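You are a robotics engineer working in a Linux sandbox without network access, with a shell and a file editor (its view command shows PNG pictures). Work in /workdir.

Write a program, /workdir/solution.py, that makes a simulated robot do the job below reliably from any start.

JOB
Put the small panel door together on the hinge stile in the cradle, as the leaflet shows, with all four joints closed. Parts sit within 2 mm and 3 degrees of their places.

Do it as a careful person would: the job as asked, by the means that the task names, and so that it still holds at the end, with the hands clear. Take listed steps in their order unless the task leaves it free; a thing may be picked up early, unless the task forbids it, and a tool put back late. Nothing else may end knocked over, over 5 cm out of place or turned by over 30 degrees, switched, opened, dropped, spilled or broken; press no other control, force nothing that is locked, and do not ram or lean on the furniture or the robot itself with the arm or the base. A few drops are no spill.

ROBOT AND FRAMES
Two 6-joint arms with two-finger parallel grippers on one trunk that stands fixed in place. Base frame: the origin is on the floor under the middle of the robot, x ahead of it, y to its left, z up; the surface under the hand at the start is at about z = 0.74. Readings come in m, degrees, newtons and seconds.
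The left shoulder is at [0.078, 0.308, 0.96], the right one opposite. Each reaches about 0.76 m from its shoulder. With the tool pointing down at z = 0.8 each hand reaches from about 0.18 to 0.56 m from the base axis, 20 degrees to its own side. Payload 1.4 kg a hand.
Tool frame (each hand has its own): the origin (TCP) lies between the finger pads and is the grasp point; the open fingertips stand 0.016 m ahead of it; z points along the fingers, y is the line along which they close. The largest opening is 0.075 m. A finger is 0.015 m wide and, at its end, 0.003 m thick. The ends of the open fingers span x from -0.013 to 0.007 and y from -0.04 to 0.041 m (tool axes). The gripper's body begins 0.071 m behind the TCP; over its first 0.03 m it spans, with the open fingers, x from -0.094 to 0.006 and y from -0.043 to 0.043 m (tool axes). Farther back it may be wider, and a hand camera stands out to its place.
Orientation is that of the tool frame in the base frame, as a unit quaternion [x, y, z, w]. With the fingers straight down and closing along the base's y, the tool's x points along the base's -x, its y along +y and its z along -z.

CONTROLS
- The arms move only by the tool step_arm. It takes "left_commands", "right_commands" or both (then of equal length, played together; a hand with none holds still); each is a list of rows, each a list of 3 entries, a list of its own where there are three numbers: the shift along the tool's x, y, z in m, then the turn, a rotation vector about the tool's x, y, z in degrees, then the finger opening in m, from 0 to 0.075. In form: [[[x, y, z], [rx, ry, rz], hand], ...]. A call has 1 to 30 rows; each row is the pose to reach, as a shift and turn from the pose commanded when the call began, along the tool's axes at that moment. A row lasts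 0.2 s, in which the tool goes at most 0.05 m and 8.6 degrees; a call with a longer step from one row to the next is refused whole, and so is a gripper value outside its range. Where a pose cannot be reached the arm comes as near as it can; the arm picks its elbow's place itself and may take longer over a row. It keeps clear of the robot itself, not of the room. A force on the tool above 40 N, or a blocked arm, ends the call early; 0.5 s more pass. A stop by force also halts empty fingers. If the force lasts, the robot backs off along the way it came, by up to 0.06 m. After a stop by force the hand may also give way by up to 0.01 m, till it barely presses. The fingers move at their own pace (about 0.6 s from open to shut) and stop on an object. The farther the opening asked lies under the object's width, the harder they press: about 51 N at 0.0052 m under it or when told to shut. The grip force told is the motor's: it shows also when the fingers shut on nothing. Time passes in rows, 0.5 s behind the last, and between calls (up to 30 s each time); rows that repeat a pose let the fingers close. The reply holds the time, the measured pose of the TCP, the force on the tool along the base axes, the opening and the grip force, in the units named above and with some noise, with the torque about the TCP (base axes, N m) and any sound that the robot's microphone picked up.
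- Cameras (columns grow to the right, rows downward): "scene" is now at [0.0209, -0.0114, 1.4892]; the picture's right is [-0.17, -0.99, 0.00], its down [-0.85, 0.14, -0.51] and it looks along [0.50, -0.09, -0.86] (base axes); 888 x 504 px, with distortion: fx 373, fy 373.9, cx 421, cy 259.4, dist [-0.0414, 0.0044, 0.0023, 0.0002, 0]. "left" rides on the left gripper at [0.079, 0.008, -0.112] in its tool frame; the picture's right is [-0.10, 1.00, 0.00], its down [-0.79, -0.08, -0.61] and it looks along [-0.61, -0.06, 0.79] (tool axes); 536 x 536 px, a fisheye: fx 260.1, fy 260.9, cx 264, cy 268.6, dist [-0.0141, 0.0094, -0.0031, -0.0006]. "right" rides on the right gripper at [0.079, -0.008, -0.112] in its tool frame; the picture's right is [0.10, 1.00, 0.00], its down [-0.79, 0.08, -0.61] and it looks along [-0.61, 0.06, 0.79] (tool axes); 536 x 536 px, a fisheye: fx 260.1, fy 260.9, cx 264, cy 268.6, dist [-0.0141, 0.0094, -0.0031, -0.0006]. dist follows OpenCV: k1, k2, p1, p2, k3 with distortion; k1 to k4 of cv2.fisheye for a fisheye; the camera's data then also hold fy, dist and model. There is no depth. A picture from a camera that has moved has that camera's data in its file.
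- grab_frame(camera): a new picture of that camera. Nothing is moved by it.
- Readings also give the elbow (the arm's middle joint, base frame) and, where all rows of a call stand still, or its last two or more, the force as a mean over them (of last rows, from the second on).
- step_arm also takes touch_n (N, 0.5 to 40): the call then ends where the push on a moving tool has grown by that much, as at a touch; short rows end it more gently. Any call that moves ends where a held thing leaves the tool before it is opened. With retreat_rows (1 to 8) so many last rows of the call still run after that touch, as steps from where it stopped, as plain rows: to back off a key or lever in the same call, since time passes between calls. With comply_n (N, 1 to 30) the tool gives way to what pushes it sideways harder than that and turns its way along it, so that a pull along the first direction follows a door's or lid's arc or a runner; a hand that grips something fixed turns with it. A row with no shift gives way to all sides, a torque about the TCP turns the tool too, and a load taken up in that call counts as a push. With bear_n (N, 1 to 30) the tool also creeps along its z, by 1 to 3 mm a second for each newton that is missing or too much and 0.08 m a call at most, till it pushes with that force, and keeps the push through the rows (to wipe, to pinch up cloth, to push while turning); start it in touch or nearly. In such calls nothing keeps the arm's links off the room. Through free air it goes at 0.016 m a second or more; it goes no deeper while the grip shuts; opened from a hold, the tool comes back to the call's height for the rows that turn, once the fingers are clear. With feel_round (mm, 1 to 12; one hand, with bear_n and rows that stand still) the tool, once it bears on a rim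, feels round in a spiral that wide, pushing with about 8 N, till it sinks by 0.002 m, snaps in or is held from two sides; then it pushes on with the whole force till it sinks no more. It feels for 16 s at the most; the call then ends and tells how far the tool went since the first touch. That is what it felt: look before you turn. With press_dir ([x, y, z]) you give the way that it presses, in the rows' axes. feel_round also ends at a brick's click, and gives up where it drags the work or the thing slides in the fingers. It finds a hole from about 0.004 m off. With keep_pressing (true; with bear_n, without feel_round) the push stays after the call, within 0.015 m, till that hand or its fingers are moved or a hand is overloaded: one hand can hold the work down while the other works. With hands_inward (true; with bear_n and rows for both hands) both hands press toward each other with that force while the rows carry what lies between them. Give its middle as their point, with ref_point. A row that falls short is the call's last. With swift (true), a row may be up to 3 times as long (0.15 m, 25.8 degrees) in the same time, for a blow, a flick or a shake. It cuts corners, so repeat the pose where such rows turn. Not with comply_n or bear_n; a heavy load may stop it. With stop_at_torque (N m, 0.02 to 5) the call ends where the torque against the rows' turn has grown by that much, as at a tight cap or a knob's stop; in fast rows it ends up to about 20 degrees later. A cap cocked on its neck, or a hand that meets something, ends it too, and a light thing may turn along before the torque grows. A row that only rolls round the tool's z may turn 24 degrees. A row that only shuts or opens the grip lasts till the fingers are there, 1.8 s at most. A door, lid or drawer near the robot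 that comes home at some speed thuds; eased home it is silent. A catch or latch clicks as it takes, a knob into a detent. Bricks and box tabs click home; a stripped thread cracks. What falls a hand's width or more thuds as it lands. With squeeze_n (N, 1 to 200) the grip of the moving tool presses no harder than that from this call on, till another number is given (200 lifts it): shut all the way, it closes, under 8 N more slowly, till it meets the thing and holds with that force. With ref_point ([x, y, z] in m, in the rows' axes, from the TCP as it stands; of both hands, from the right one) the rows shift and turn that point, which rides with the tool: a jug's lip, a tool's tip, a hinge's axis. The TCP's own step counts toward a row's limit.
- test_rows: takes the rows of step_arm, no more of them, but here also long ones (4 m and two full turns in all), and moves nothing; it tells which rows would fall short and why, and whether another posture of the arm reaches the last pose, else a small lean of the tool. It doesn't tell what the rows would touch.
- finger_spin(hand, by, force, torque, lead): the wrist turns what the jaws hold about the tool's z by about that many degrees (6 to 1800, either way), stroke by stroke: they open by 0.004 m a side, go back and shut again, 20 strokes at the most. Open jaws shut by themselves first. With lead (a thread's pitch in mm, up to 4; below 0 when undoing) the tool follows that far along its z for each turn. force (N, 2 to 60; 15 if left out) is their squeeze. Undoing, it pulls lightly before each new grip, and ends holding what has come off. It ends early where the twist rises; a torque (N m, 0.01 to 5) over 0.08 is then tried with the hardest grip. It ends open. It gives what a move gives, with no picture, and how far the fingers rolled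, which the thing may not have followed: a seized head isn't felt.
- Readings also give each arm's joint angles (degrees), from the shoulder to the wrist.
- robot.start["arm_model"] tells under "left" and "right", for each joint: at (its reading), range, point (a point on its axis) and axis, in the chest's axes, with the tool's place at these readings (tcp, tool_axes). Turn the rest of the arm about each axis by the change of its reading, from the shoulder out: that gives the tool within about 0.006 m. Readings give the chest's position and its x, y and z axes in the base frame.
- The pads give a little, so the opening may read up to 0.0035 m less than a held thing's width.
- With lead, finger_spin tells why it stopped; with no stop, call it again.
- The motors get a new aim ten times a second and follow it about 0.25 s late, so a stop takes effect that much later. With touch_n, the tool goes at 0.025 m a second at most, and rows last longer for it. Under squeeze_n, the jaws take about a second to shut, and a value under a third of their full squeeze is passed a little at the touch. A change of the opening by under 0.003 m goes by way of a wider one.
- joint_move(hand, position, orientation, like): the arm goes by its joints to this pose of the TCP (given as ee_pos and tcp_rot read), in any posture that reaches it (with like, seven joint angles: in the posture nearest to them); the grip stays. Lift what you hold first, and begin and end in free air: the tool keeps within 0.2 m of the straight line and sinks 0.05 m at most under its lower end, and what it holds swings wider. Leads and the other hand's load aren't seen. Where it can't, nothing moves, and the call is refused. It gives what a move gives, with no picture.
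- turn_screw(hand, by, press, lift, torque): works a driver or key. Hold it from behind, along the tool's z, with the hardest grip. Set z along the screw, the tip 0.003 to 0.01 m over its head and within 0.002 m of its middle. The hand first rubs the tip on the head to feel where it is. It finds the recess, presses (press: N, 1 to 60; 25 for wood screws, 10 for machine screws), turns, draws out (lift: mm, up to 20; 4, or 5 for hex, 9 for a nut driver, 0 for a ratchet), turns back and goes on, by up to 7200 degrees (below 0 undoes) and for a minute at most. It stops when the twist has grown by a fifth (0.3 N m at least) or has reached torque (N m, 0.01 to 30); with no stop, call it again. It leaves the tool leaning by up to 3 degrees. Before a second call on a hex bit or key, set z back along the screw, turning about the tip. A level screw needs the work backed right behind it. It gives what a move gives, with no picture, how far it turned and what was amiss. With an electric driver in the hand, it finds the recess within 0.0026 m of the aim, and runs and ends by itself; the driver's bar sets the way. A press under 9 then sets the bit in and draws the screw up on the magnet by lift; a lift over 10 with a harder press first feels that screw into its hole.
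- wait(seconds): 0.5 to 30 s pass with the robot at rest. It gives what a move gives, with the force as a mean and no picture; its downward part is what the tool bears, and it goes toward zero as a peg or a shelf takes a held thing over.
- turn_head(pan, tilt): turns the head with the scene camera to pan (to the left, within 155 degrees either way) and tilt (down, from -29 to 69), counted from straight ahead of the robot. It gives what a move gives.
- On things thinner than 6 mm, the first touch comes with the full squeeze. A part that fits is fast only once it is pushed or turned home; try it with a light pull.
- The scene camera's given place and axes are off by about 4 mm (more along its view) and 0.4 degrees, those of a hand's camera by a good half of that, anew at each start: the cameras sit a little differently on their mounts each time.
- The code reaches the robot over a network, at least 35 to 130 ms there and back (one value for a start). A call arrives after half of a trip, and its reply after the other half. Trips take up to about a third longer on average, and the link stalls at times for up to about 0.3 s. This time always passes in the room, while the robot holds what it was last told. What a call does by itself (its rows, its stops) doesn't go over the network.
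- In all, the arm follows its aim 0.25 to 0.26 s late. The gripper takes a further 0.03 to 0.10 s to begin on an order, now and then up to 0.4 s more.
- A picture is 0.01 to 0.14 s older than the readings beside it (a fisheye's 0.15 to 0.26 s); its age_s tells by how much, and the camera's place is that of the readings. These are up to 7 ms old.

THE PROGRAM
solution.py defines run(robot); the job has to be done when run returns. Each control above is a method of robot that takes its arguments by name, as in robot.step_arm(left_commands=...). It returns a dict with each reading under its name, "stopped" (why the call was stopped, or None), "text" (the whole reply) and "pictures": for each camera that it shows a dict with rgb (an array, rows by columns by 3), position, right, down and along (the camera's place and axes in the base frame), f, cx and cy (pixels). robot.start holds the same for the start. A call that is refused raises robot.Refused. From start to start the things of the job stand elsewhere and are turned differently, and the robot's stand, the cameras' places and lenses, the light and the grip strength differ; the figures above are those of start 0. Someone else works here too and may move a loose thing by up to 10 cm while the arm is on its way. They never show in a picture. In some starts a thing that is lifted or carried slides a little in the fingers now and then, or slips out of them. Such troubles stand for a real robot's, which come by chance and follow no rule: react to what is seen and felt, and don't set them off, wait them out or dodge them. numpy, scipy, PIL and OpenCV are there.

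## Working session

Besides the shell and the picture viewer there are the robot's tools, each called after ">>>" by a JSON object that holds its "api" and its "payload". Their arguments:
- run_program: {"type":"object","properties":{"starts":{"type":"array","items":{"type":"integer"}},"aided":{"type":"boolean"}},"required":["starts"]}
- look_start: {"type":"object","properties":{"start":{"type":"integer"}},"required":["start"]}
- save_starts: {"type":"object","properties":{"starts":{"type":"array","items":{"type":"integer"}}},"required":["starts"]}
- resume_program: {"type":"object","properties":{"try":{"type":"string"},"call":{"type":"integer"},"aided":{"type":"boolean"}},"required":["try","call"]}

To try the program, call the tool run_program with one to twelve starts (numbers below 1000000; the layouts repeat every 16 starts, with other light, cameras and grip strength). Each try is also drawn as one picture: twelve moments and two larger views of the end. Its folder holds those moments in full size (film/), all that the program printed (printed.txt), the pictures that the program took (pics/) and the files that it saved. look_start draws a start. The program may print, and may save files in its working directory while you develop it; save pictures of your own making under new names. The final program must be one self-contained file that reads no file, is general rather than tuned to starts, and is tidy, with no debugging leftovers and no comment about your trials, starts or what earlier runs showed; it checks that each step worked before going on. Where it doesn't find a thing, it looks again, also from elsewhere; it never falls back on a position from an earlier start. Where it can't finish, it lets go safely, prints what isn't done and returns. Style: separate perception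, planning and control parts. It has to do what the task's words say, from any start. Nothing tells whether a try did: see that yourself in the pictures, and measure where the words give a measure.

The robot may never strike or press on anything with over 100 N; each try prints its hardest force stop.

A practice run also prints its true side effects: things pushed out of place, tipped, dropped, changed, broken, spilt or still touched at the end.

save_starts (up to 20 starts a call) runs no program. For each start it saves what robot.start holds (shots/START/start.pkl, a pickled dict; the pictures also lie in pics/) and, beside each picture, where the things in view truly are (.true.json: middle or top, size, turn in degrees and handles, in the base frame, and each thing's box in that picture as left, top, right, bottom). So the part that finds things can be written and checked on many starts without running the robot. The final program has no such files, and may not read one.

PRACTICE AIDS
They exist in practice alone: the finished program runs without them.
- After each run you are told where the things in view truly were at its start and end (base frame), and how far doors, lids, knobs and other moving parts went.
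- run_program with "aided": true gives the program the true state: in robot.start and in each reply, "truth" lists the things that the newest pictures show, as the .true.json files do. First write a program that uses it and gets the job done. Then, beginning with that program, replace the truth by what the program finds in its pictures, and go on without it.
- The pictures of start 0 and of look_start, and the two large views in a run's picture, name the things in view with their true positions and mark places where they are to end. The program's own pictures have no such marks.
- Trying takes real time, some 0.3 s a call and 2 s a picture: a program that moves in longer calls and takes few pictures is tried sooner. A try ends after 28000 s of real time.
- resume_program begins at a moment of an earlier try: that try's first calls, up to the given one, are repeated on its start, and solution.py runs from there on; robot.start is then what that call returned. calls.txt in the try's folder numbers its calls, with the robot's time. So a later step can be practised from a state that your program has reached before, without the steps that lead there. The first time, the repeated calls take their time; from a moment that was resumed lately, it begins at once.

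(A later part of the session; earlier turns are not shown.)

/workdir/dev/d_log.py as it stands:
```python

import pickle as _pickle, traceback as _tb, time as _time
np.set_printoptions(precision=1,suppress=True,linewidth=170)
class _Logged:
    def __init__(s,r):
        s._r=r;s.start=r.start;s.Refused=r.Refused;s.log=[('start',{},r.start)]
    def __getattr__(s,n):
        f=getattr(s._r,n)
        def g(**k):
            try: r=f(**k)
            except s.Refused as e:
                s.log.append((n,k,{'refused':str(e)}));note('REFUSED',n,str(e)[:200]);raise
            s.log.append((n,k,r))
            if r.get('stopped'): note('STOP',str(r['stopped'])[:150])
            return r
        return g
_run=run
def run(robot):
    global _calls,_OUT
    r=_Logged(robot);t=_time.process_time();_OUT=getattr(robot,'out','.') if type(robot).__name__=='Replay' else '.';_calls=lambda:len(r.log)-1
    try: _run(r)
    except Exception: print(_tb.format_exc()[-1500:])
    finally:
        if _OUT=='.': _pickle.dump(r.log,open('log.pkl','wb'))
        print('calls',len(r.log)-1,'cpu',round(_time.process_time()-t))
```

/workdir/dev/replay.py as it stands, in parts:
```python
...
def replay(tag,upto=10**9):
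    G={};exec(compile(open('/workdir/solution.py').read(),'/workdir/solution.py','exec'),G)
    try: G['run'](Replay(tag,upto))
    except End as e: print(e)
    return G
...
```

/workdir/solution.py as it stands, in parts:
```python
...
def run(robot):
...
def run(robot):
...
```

View /tmp/a.png

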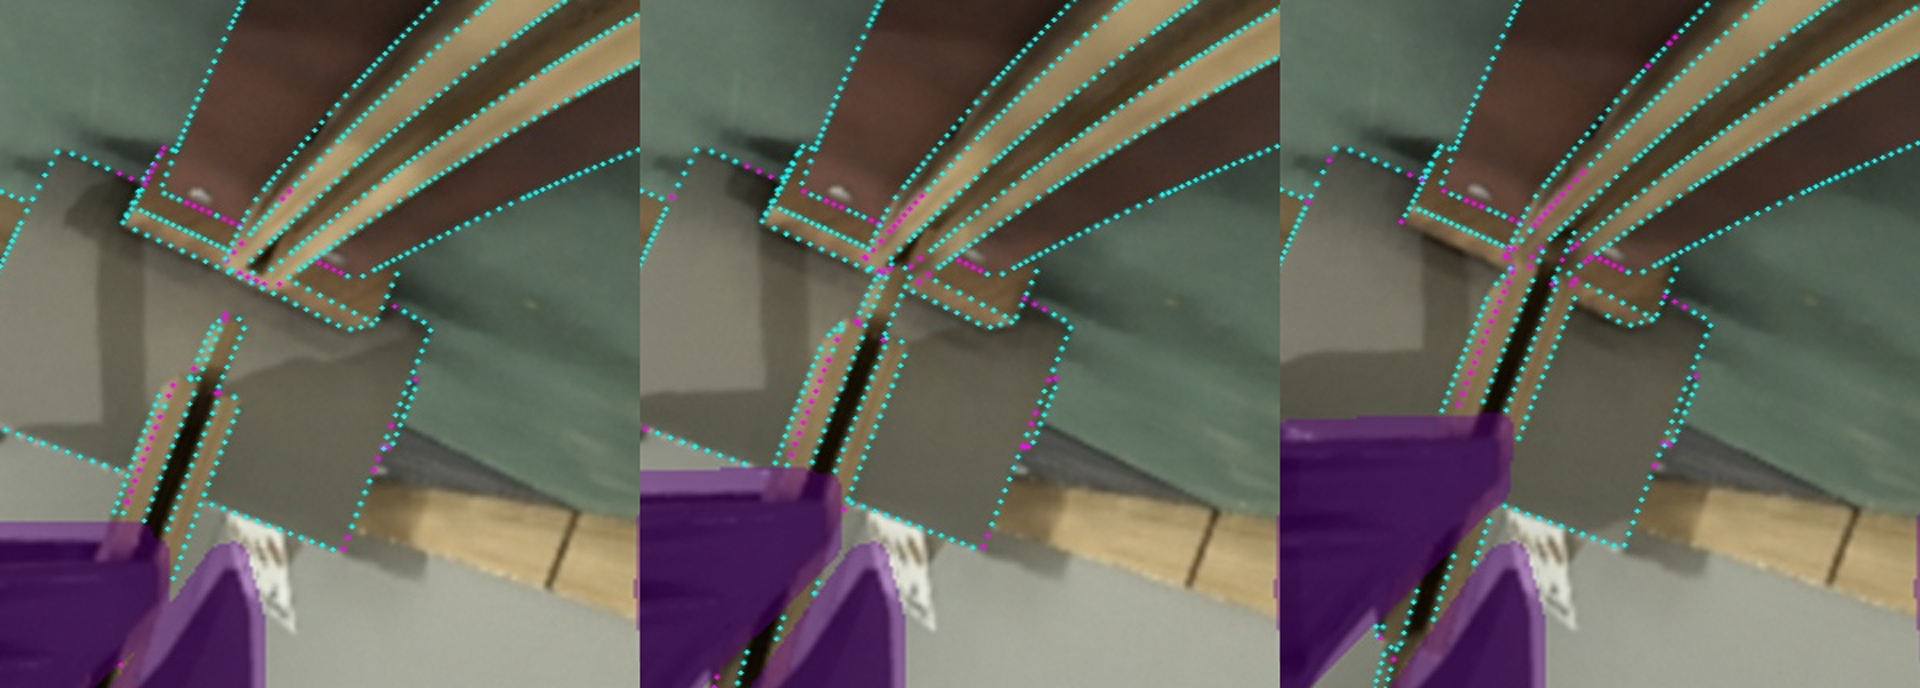

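```bash
cd /workdir/dev; ls -l --time-style=full-iso ../runs/012*/fit009* ../runs/012*/fit072* | awk '{print $7}'; ls -l --time-style=full-iso ../runs/008*/log.pkl ../runs/006*/log.pkl | awk '{print $7}' | tr '\n' ' '; du -sh ../runs; df -h /workdir | tail -1; env | grep -i thread; python -c "
import cProfile,pstats,replay
cProfile.run('replay.replay(\"012_start34\")','/tmp/prof')
pstats.Stats('/tmp/prof').sort_stats('cumtime').print_stats(38)" | grep -v "^$" | tail -40 | awk '{print $1,$2,$4,$6,$7}' | sed 's#/workdir/solution.py##' | cut -c1-100
```

```text
18:18:41.788381234
18:22:29.736389090
18:22:29.864389094
17:47:53.720317541 17:48:32.116318865 17:48:16.836318338 17:48:34.048869706 17:48:33.224318903 17:48:31.120318830 17:48:15.295339211 17:47:53.032317518 17:48:16.576318329 17:47:54.080317554 17:47:53.472317533 17:48:15.588318295 18:01:49.584346349 18:00:08.405000841 434M	../runs
/dev/vda        252G  1.9G   80G   3% /
List reduced 2281 38 due
ncalls tottime cumtime filename:lineno(function) 
297/1 0.009 78.063 {built-in method
1 0.000 78.063 <string>:1(<module>) 
1 0.001 78.063 /workdir/dev/replay.py:18(replay) 
1 0.000 75.673 :1703(run) 
1 0.000 75.664 :1672(run) 
1 0.000 43.005 :1663(do) 
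13 0.008 35.421 :973(look) 
19 0.004 24.478 :961(_best_start) 
113 0.075 20.607 :634(solve) 
2 0.000 17.585 :1491(calibrate) 
6 0.001 17.584 :1466(peek) 
1 0.000 15.002 :1473(survey) 
6 0.004 14.628 :951(discover) 
6 0.005 14.624 :875(find) 
1 0.000 13.759 :1545(fit) 
346/155 0.380 13.746 :1061(clearance) 
125396 12.579 12.579 {method 'reduce'
30132 1.962 12.166 :470(project) 
19 0.041 11.934 :653(search) 
114 1.377 11.314 :666(score) 
20 0.049 10.913 :1210(ease) 
6 0.033 10.511 :834(rough_poses) 
30228 7.612 10.226 :453(image_of) 
2 0.012 9.441 :1295(fits) 
2800 2.868 9.384 :222(distance) 
1 0.000 9.343 :1505(take) 
136 1.403 9.137 :807(rate) 
42 0.004 9.117 :849(rate) 
1 0.000 8.925 :1279(__init__) 
3 1.009 8.925 :1182(__init__) 
1649 1.375 8.498 :508(__init__) 
1540 0.735 8.269 :605(_step) 
33273 0.640 7.877 :91(frame) 
1169 1.923 5.369 :541(measure) 
```

```bash
cd /workdir/dev; ls -la; wc -l p*.py; cat build.sh; cat p1_geo.py p2_parts.py p3_robot.py
```

```text
total 184
drwxr-xr-x 2 agent agent  4096 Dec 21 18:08 .
drwxr-xr-x 7 agent agent  4096 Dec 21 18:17 ..
-rwxr-xr-x 1 agent agent   462 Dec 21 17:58 build.sh
-rw-r--r-- 1 agent agent  1059 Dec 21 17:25 col.py
-rw-r--r-- 1 agent agent  1016 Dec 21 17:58 d_log.py
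-rw-r--r-- 1 agent agent  3315 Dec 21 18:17 d_show.py
-rw-r--r-- 1 agent agent  3417 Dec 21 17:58 dv.py
-rw-r--r-- 1 agent agent  1283 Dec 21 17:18 e1.py
-rw-r--r-- 1 agent agent  3884 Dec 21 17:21 e2.py
-rw-r--r-- 1 agent agent  1558 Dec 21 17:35 e3.py
-rw-r--r-- 1 agent agent   315 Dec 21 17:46 e4.py
-rw-r--r-- 1 agent agent   482 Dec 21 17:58 e5.py
-rw-r--r-- 1 agent agent  1277 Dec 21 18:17 e6.py
-rw-r--r-- 1 agent agent  1456 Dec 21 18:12 e7.py
-rw-r--r-- 1 agent agent  2987 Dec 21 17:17 geo.py
-rw-r--r-- 1 agent agent   769 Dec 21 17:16 kin0.py
-rw-r--r-- 1 agent agent   599 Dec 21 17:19 mont.py
-rw-r--r-- 1 agent agent  1304 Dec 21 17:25 ov.py
-rw-r--r-- 1 agent agent  2697 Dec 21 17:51 p1_geo.py
-rw-r--r-- 1 agent agent  8670 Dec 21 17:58 p2_parts.py
-rw-r--r-- 1 agent agent  6036 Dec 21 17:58 p3_robot.py
-rw-r--r-- 1 agent agent 15728 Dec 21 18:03 p4_vision.py
-rw-r--r-- 1 agent agent  3344 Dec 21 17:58 p5_calib.py
-rw-r--r-- 1 agent agent  8079 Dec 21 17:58 p6_survey.py
-rw-r--r-- 1 agent agent  5864 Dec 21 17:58 p6z_sight.py
-rw-r--r-- 1 agent agent 15654 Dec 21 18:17 p7_plan.py
-rw-r--r-- 1 agent agent  5738 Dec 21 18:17 p8_control.py
-rw-r--r-- 1 agent agent  7872 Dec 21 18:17 p9_job.py
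-rw-r--r-- 1 agent agent  2347 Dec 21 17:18 probe.py
-rw-r--r-- 1 agent agent  1102 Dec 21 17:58 replay.py
-rw-r--r-- 1 agent agent   776 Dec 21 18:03 t.py
-rw-r--r-- 1 agent agent   419 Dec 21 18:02 t2.py
-rw-r--r-- 1 agent agent  2291 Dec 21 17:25 vis0.py
  109 p1_geo.py
  168 p2_parts.py
  122 p3_robot.py
  294 p4_vision.py
   71 p5_calib.py
  144 p6_survey.py
  110 p6z_sight.py
  298 p7_plan.py
  117 p8_control.py
  164 p9_job.py
   60 probe.py
 1657 total
#!/bin/bash
# build.sh            -> final solution
# build.sh dev [x.py] -> dev solution: parts + extra files + logging wrapper
cd /workdir/dev
if [ $# -eq 0 ]; then cat $(LC_ALL=C ls p[0-9]*_*.py) | grep -v '#D$' | python -c "import sys;print(sys.stdin.read().rstrip())" > ../solution.py
else shift; cat $(LC_ALL=C ls p[0-9]*_*.py) d_show.py "$@" d_log.py > ../solution.py; fi
python -m py_compile ../solution.py && wc -l ../solution.py; rm -rf ../__pycache__
"""Assembles the panel door: both rails into the hinge stile, the panel between them, the plain stile on top."""
import copy
import itertools

import cv2
import numpy as np
from scipy import ndimage
from scipy.spatial.transform import Rotation


class Trouble(Exception):
    """A step could not be planned or did not work."""


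# ======================================================================================================
# Geometry
# ======================================================================================================

EX, EY, UP = np.eye(3)
MM = 0.001
DEG = np.pi / 180


def unit(v):
    v = np.asarray(v, float)
    return v / np.linalg.norm(v)


def pose(R=None, p=(0, 0, 0)):
    T = np.eye(4)
    if R is not None:
        T[:3, :3] = R
    T[:3, 3] = p
    return T


def inv(T):
    return pose(T[:3, :3].T, -T[:3, :3].T @ T[:3, 3])


def rot(vector):
    return cv2.Rodrigues(np.asarray(vector, float))[0]


def rotvec(T):
    R = T[:3, :3]
    v = np.array([R[2, 1] - R[1, 2], R[0, 2] - R[2, 0], R[1, 0] - R[0, 1]]) / 2
    s, c = np.linalg.norm(v), (np.trace(R) - 1) / 2
    if c < -0.99:
        return Rotation.from_matrix(R).as_rotvec()
    return v * np.arctan2(s, c) / s if s > 1e-12 else v


def apply(T, points):
    return np.asarray(points, float) @ T[:3, :3].T + T[:3, 3]


def place(T, points):
    """Points of a frame for each of a stack of poses."""
    return points @ np.swapaxes(T[:, :3, :3], 1, 2) + T[:, None, :3, 3]


def shifted(T, d):
    return pose(T[:3, :3], T[:3, 3] + d)


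def turned(T, vector, about):
    R = rot(vector)
    return pose(R @ T[:3, :3], about + R @ (T[:3, 3] - about))


def nudged(T, d):
    """T shifted by d[:3] and turned about its own origin by d[3:], both along the base axes."""
    return pose(rot(d[3:]) @ T[:3, :3], T[:3, 3] + d[:3])


def difference(A, B):
    """The nudge that takes B to A."""
    return np.concatenate([A[:3, 3] - B[:3, 3], rotvec(A[:3, :3] @ B[:3, :3].T)])


def apart(A, B):
    d = difference(A, B)
    return np.linalg.norm(d[:3]), np.linalg.norm(d[3:])


def blend(A, B, s):
    return nudged(A, s * difference(B, A))


def frame(p, z, y):
    z = unit(z)
    y = unit(np.asarray(y, float) - z * np.dot(y, z))
    return pose(np.column_stack([np.cross(y, z), y, z]), p)


def skew(v):
    return np.array([[0, -v[2], v[1]], [v[2], 0, -v[0]], [-v[1], v[0], 0]])


def spread(shift, turn, axes=None):
    """Covariance of a nudge from standard deviations in mm and degrees."""
    cov = np.diag(np.concatenate([np.ones(3) * shift * MM, np.ones(3) * turn * DEG]) ** 2)
    if axes is None:
        return cov
    Q = np.kron(np.eye(2), axes[:3, :3])
    return Q @ cov @ Q.T


# ======================================================================================================
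# The parts and their shapes
# ======================================================================================================

TABLE_Z = 0.74
WOOD, RED, WHITE = range(3)


def box(x, y, z):
    """Two corners from three ranges in mm; a single number stands for a range symmetric about zero."""
    return np.array([(-r, r) if np.isscalar(r) else r for r in (x, y, z)], float).T * MM


class Shape:
    """Blocks with slots cut out of them, kept as solid boxes and as sample points on edges and faces."""

    def __init__(self, blocks, slots=(), materials=None):
        self.blocks = np.array(blocks)
        self.slots = np.array(slots).reshape(-1, 2, 3)
        self.materials = np.array(materials or [WOOD] * len(blocks))
        self.bounds = np.array([self.blocks[:, 0].min(0), self.blocks[:, 1].max(0)])
        self.corners = np.array([list(itertools.product(*block.T)) for block in self.blocks])
        grid = [np.unique(np.concatenate([self.blocks, self.slots])[:, :, k].round(7)) for k in range(3)]
        middles = np.stack(np.meshgrid(*[(g[1:] + g[:-1]) / 2 for g in grid], indexing='ij'), -1)
        solid = self._within(self.blocks, middles).any(-1) & ~self._within(self.slots, middles).any(-1)
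        self.boxes = self._merge(grid, solid.copy())
        self.lines = list(self._lines(grid, np.pad(solid, 1)))
        self._sample_edges()
        self._sample_faces()

    @staticmethod
    def _within(boxes, points):
        return ((points[..., None, :] > boxes[:, 0]) & (points[..., None, :] < boxes[:, 1])).all(-1)

    @staticmethod
    def _merge(grid, solid):
        boxes = []
        while solid.any():
            lo = np.argwhere(solid)[0]
            hi = lo + 1
            for k in range(3):
                while hi[k] < solid.shape[k]:
                    more = hi + np.eye(3, dtype=int)[k]
                    if not solid[tuple(map(slice, lo, more))].all():
                        break
                    hi = more
            solid[tuple(map(slice, lo, hi))] = False
            boxes.append([[grid[k][c[k]] for k in range(3)] for c in (lo, hi)])
        return np.array(boxes)

    @staticmethod
    def _lines(grid, solid):
        """Yields each edge as its two ends, the normals of its two faces and whether it is convex."""
        axis = np.eye(3)
        for k in range(3):
            a, b = (k + 1) % 3, (k + 2) % 3
            cells = np.transpose(solid, (a, b, k))
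            for i, j in itertools.product(range(len(grid[a])), range(len(grid[b]))):
                base, start = axis[a] * grid[a][i] + axis[b] * grid[b][j], 0
                for around, run in itertools.groupby(map(tuple, cells[i:i + 2, j:j + 2, 1:-1].reshape(4, -1).T)):
                    end = start + len(list(run))
                    if sum(around) in (1, 3):
                        convex = sum(around) == 1
                        odd, s = around.index(convex), 1 if convex else -1
                        yield (base + axis[k] * grid[k][start], base + axis[k] * grid[k][end],
                               s * axis[a] * (1 - 2 * (odd // 2)), s * axis[b] * (1 - 2 * (odd % 2)), convex)
                    start = end

    def _material_at(self, point):
        return self.materials[self._within(self.blocks, point).argmax()]

    def _sample_edges(self):
        rows, e = [], 0.2 * MM
        for number, (p, q, n1, n2, convex) in enumerate(self.lines):
            middle, length = (p + q) / 2, np.linalg.norm(q - p)
            if convex:
                slotted = [self._within(self.slots, middle + e * (a - b)).any()
                           and self._within(self.blocks, middle + e * (a - b)).any() for a, b in ((n1, n2), (n2, n1))]
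                if all(slotted):
                    continue
                dark = n1 * slotted[0] + n2 * slotted[1]
                material = self._material_at(middle - e * (n1 + n2))
            else:
                first, second = self._material_at(middle + e * (n1 - n2)), self._material_at(middle + e * (n2 - n1))
                if first == second:
                    continue
                dark, material = np.zeros(3), min(first, second)
                if first != material:
                    n1, n2 = n2, n1
            count = max(1, int((length - 2 * MM) / (1.5 * MM)))
            for i in range(count):
                s = 0.5 + (i - (count - 1) / 2) * 1.5 * MM / length
                rows.append([*(p + s * (q - p)), *unit(q - p), *n1, *n2, *dark, convex, material, number, i - count // 2])
        rows = np.array(rows)
        self.points, self.along, self.n1, self.n2, self.dark = (rows[:, 3 * i:3 * i + 3] for i in range(5))
        self.convex = rows[:, 15] > 0
        self.material, self.line, self.order = rows[:, 16:].astype(int).T

    def _sample_faces(self):
        rows = []
        for (lo, hi), material in zip(self.blocks, self.materials):
            ticks = [np.linspace(a, b, 2 * max(1, round((b - a) / (9 * MM))) + 1)[1::2] for a, b in zip(lo, hi)]
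            for k, side in itertools.product(range(3), (0, 1)):
                normal = np.eye(3)[k] * (2 * side - 1)
                face = ticks[:k] + [[(lo, hi)[side][k]]] + ticks[k + 1:]
                rows += [[*p, *normal, material] for p in itertools.product(*face)]
        rows = np.array(rows)
        outside = ~self._within(self.blocks, rows[:, :3] + 0.1 * MM * rows[:, 3:6]).any(-1)
        rows = rows[outside & ~self._within(self.slots, rows[:, :3] - 0.1 * MM * rows[:, 3:6]).any(-1)]
        rows = np.random.default_rng(0).permutation(rows)[:300]
        self.skin, self.skin_normal, self.skin_material = rows[:, :3], rows[:, 3:6], rows[:, 6].astype(int)

    def distance(self, points):
        """Signed distance from the outline, with the slots taken as filled."""
        d = np.abs(points[:, None] - self.blocks.mean(1)) - (self.blocks[:, 1] - self.blocks[:, 0]) / 2
        return (np.linalg.norm(np.maximum(d, 0), axis=-1) + np.minimum(d.max(-1), 0)).min(1)

    def hides(self, eye, points):
        """Which of the points lie behind solid wood as seen from the eye."""
        ray = points - eye
        ray = np.where(np.abs(ray) < 1e-9, 1e-9, ray)[:, None]
        a, b = (self.boxes[:, 0] - eye) / ray, (self.boxes[:, 1] - eye) / ray
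        enter, leave = np.minimum(a, b).max(-1), np.maximum(a, b).min(-1)
        return ((enter < leave) & (enter < 1) & (leave > 0)).any(1)


CRADLE = Shape([box(165, 40, (-57, -23)), box(140, 9.5, (-23, 0))], [box(132.3, 3.4, (-8, 1))], [RED, WOOD])
RAIL = Shape([box(22.5, 9.5, 55), box(14.5, 3.1, 76.8)], [box((14.5, 23), 3.4, 56)])
PANEL = Shape([box(102, 3, 62)], materials=[WHITE])
STILE = Shape([box(140, 9.5, 22.5)], [box(132.3, 3.4, (-23, -14.5))])
RAIL_REST = Shape([box(45, 75, 15)], [box(16.5, (36, 44), (-8, 16)), box(16.5, (-44, -36), (-8, 16))])
PANEL_REST = Shape([box(60, 75, 15)], [box(61, (36, 44), (-7, 16)), box(61, (-50.5, -29.5), (3, 16))])
FULL_REST = Shape([box(60, 75, 15), box(102, (37, 43), (-7, 117)), box(140, (-49.5, -30.5), (3, 48))], materials=[WOOD, WHITE, WOOD])
LEAFLET = Shape([box(213, 1, (-50, 255))], materials=[WHITE])
LEAFLET_STAND = Shape([box(213, (-1, 70), (-50, 255))], materials=[WHITE])


def stance(shape, roll=0, pitch=0, lift=0):
    """The pose of a shape on the bench, turned about its own z by roll and then about the base's x by pitch."""
    R = rot(EX * pitch * DEG) @ rot(UP * roll * DEG)
    return pose(R, UP * (TABLE_Z + lift * MM - (shape.corners @ R[2]).min()))


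LEANS = (58, 68, 78)
STANCES = {CRADLE: [stance(CRADLE)], RAIL_REST: [stance(RAIL_REST)], PANEL_REST: [stance(PANEL_REST)],
           FULL_REST: [stance(FULL_REST)], LEAFLET: [stance(LEAFLET, pitch=-31)],
           RAIL: [stance(RAIL, 0, 90), stance(RAIL, 90, 90), stance(RAIL), stance(RAIL, 0, 90, 19), stance(RAIL, 0, 90, 32),
                  stance(RAIL, 90, 72)] + [stance(RAIL, 0, pitch) for pitch in LEANS],
           PANEL: [stance(PANEL, lift=8), stance(PANEL, 0, 90)] + [stance(PANEL, 0, pitch) for pitch in LEANS],
           STILE: [stance(STILE, lift=18), stance(STILE), stance(STILE, 0, 90), stance(STILE, 0, 90, 20)]}


class Body:
    """A thing with its estimated pose and the covariance of that."""

    def __init__(self, name, shape, T, cov=None):
        self.name, self.shape, self.T = name, shape, T
        self.cov = spread(3, 2) if cov is None else cov
        self.marks = []

    def at(self, T):
        return Body(self.name, self.shape, T, self.cov)

    @property
    def corners(self):
        return apply(self.T, self.shape.corners.reshape(-1, 3))


# ======================================================================================================
# The robot's build: kinematics and outline
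# ======================================================================================================

SIDES = {'left': 1.0, 'right': -1.0}
Q_LOW = np.array([-148, -88, 2, -88, 2, -118]) * DEG
Q_HIGH = np.array([173, 118, 175, 88, 178, 118]) * DEG
STIFFNESS = np.array([80, 80, 80, 10, 10, 10.0])
UPPER_ARM, FOREARM, FOREARM_SET = 0.264, np.hypot(0.245, 0.06), np.arctan2(0.06, 0.245)
WRIST = np.array([-0.044, 0, -0.1663])
CAMERA_BALLS = np.array([(x, 0, -122, 13) for x in (0, 25, 50)] + [(84, y, -120, 24) for y in (-6, 6)]) * MM
OPEN = 0.075


def forward(side, q):
    """The tool's pose for joint angles or a stack of them."""
    s, q = SIDES[side], np.asarray(q)
    c, n, zero = np.cos(q[..., 0:1]), -s * np.sin(q[..., 0:1]), 0 * q[..., 0:1]
    out, across = np.concatenate([c, n, zero], -1), np.concatenate([-n, c, zero], -1)

    def toward(angle):
        return out * np.sin(angle) + UP * np.cos(angle)

    pitch, swing, roll = q[..., 1:4].sum(-1, keepdims=True), s * (q[..., 4:5] - np.pi / 2), -s * q[..., 5:6]
    z = toward(pitch) * np.cos(swing) + across * np.sin(swing)
    under = toward(pitch + np.pi / 2)
    x = under * np.cos(roll) + np.cross(z, under) * np.sin(roll)
    wrist = ([.06, .3 * s, .96] + .02 * out + UPPER_ARM * toward(q[..., 1:2])
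             + FOREARM * toward(q[..., 1:2] + q[..., 2:3] - FOREARM_SET) + .074 * toward(pitch))
    T = np.zeros(q.shape[:-1] + (4, 4))
    T[..., :3, :] = np.stack([x, np.cross(z, x), z, wrist - WRIST[0] * x - WRIST[2] * z], -1)
    T[..., 3, 3] = 1
    return T


def jacobian(side, q, point=None):
    """Nudge of a point riding with the tool, the TCP by default, per radian of each joint."""
    T, *moved = forward(side, q + np.vstack([np.zeros(6), 1e-6 * np.eye(6)]))
    rider = np.eye(4) if point is None else inv(T) @ pose(None, point)
    return np.array([difference(M @ rider, T @ rider) for M in moved]).T / 1e-6


def joints(side, T):
    """Joint angles for a tool pose or a stack of them; NaN where the arm is too short."""
    s = SIDES[side]
    x, z = T[..., :3, 0], T[..., :3, 2]
    w = T[..., :3, 3] + T[..., :3, :3] @ WRIST - [.06, .3 * s, .96]
    heading = np.arctan2(w[..., 1], w[..., 0])
    c, n = np.cos(heading), np.sin(heading)
    pitch = np.arctan2(-z[..., 2], z[..., 0] * c + z[..., 1] * n)
    swing = np.arcsin(np.clip(z[..., 1] * c - z[..., 0] * n, -1, 1))
    top = np.stack([c * np.sin(pitch), n * np.sin(pitch), np.cos(pitch)], -1)
    roll = np.arctan2(-(np.cross(top, x) * z).sum(-1), -(top * x).sum(-1))
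    out = np.hypot(w[..., 0], w[..., 1]) - .02 - .074 * np.cos(pitch)
    high = w[..., 2] + .074 * np.sin(pitch)
    d = np.hypot(out, high)
    d = np.where((d < UPPER_ARM + FOREARM - 1e-6) & (d > 0.05), d, np.nan)
    shoulder = np.arctan2(out, high) - np.arccos((UPPER_ARM ** 2 + d * d - FOREARM ** 2) / (2 * UPPER_ARM * d))
    elbow = np.pi - np.arccos((UPPER_ARM ** 2 + FOREARM ** 2 - d * d) / (2 * UPPER_ARM * FOREARM)) + FOREARM_SET
    return np.stack([-s * heading, shoulder, elbow, pitch - shoulder - elbow + np.pi / 2, np.pi / 2 + s * swing, -s * roll], -1)


def slack(q):
    """Degrees that the joints have left to their limits, the stretched elbow included."""
    room = np.minimum(q - Q_LOW, Q_HIGH - q)
    room[..., 2] = np.minimum(room[..., 2], 0.5 * (q[..., 2] - FOREARM_SET) - 6 * DEG)
    return np.nan_to_num(room.min(-1) / DEG, nan=-99.0)


def camera_mount(side):
    s = SIDES[side]
    return frame([0.079, 0.0083 * s, -0.1125], [-0.6077, -0.0588 * s, 0.792], [-0.7884, -0.0749 * s, -0.6105])


def hand_outline(width):
    """Convex pieces of the fingers and the gripper's body, as corner points in the tool frame."""
    def section(s, z, back, thick):
        return [(x, s * (width / 2 / MM + y), z) for x in (-back, 7) for y in (0, thick)]

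    pieces = []
    for s in (1, -1):
        pieces += [section(s, 16, 8, 3) + section(s, -25, 42, 11), section(s, -25, 42, 11) + section(s, -62, 70, 24) + section(s, -70, 75, 24)]
    pieces.append(list(itertools.product((-94, 6), (-43, 43), (-63, -95))))
    pieces.append(list(itertools.product((-74, -14), (-30, 30), (-95, -170))))
    return [np.array(piece) * MM for piece in pieces]


def wire(corners, count=5):
    """Points along all chords of a convex piece, so that its outline stays right in a fisheye."""
    return np.vstack([np.linspace(a, b, count) for a, b in itertools.combinations(corners, 2)])


def hand_balls(width):
    """Centres and radii of balls that fill out a hand, in the tool frame; the camera's are for either side."""
    balls = []
    for s in (1, -1):
        for z, back, thick in ((14.5, 8, 3), (4, 17, 5), (-8, 28, 7), (-25, 42, 11), (-42, 55, 16), (-60, 70, 24)):
            r = thick / 2
            balls += [(x, s * (width / 2 / MM + r), z, r) for x in np.linspace(r - back, 7 - r, 2 if z > 0 else 3)]
    balls += [(x, y, -77, 15) for x in (-80, -56, -32, -8) for y in (-31, 0, 31)]
    balls += [(-44, 0, z, 33) for z in (-112, -140, -166)]
    balls = np.vstack([np.array(balls) * MM, CAMERA_BALLS])
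    return balls[:, :3], balls[:, 3]


def arm_balls(side, q):
    """Centres and radii of balls along the links, for a stack of joint angles."""
    s = SIDES[side]
    out = np.stack([np.cos(q[:, 0]), -s * np.sin(q[:, 0]), 0 * q[:, 0]], -1)

    def toward(angle):
        return out * np.sin(angle)[:, None] + UP * np.cos(angle)[:, None]

    shoulder = [.06, .3 * s, .96] + .02 * out
    elbow = shoulder + UPPER_ARM * toward(q[:, 1])
    wrist = elbow + FOREARM * toward(q[:, 1] + q[:, 2] - FOREARM_SET)
    pitch = q[:, 1:4].sum(1)
    swivel = wrist + .074 * toward(pitch) + .05 * toward(pitch - np.pi / 2)
    centres = [(shoulder + elbow) / 2, elbow] + [elbow + k * (wrist - elbow) for k in (.25, .5, .75, 1)] + [(wrist + swivel) / 2, swivel]
    return np.stack(centres, 1), np.array([.05, .06, .05, .045, .04, .042, .042, .04])
```

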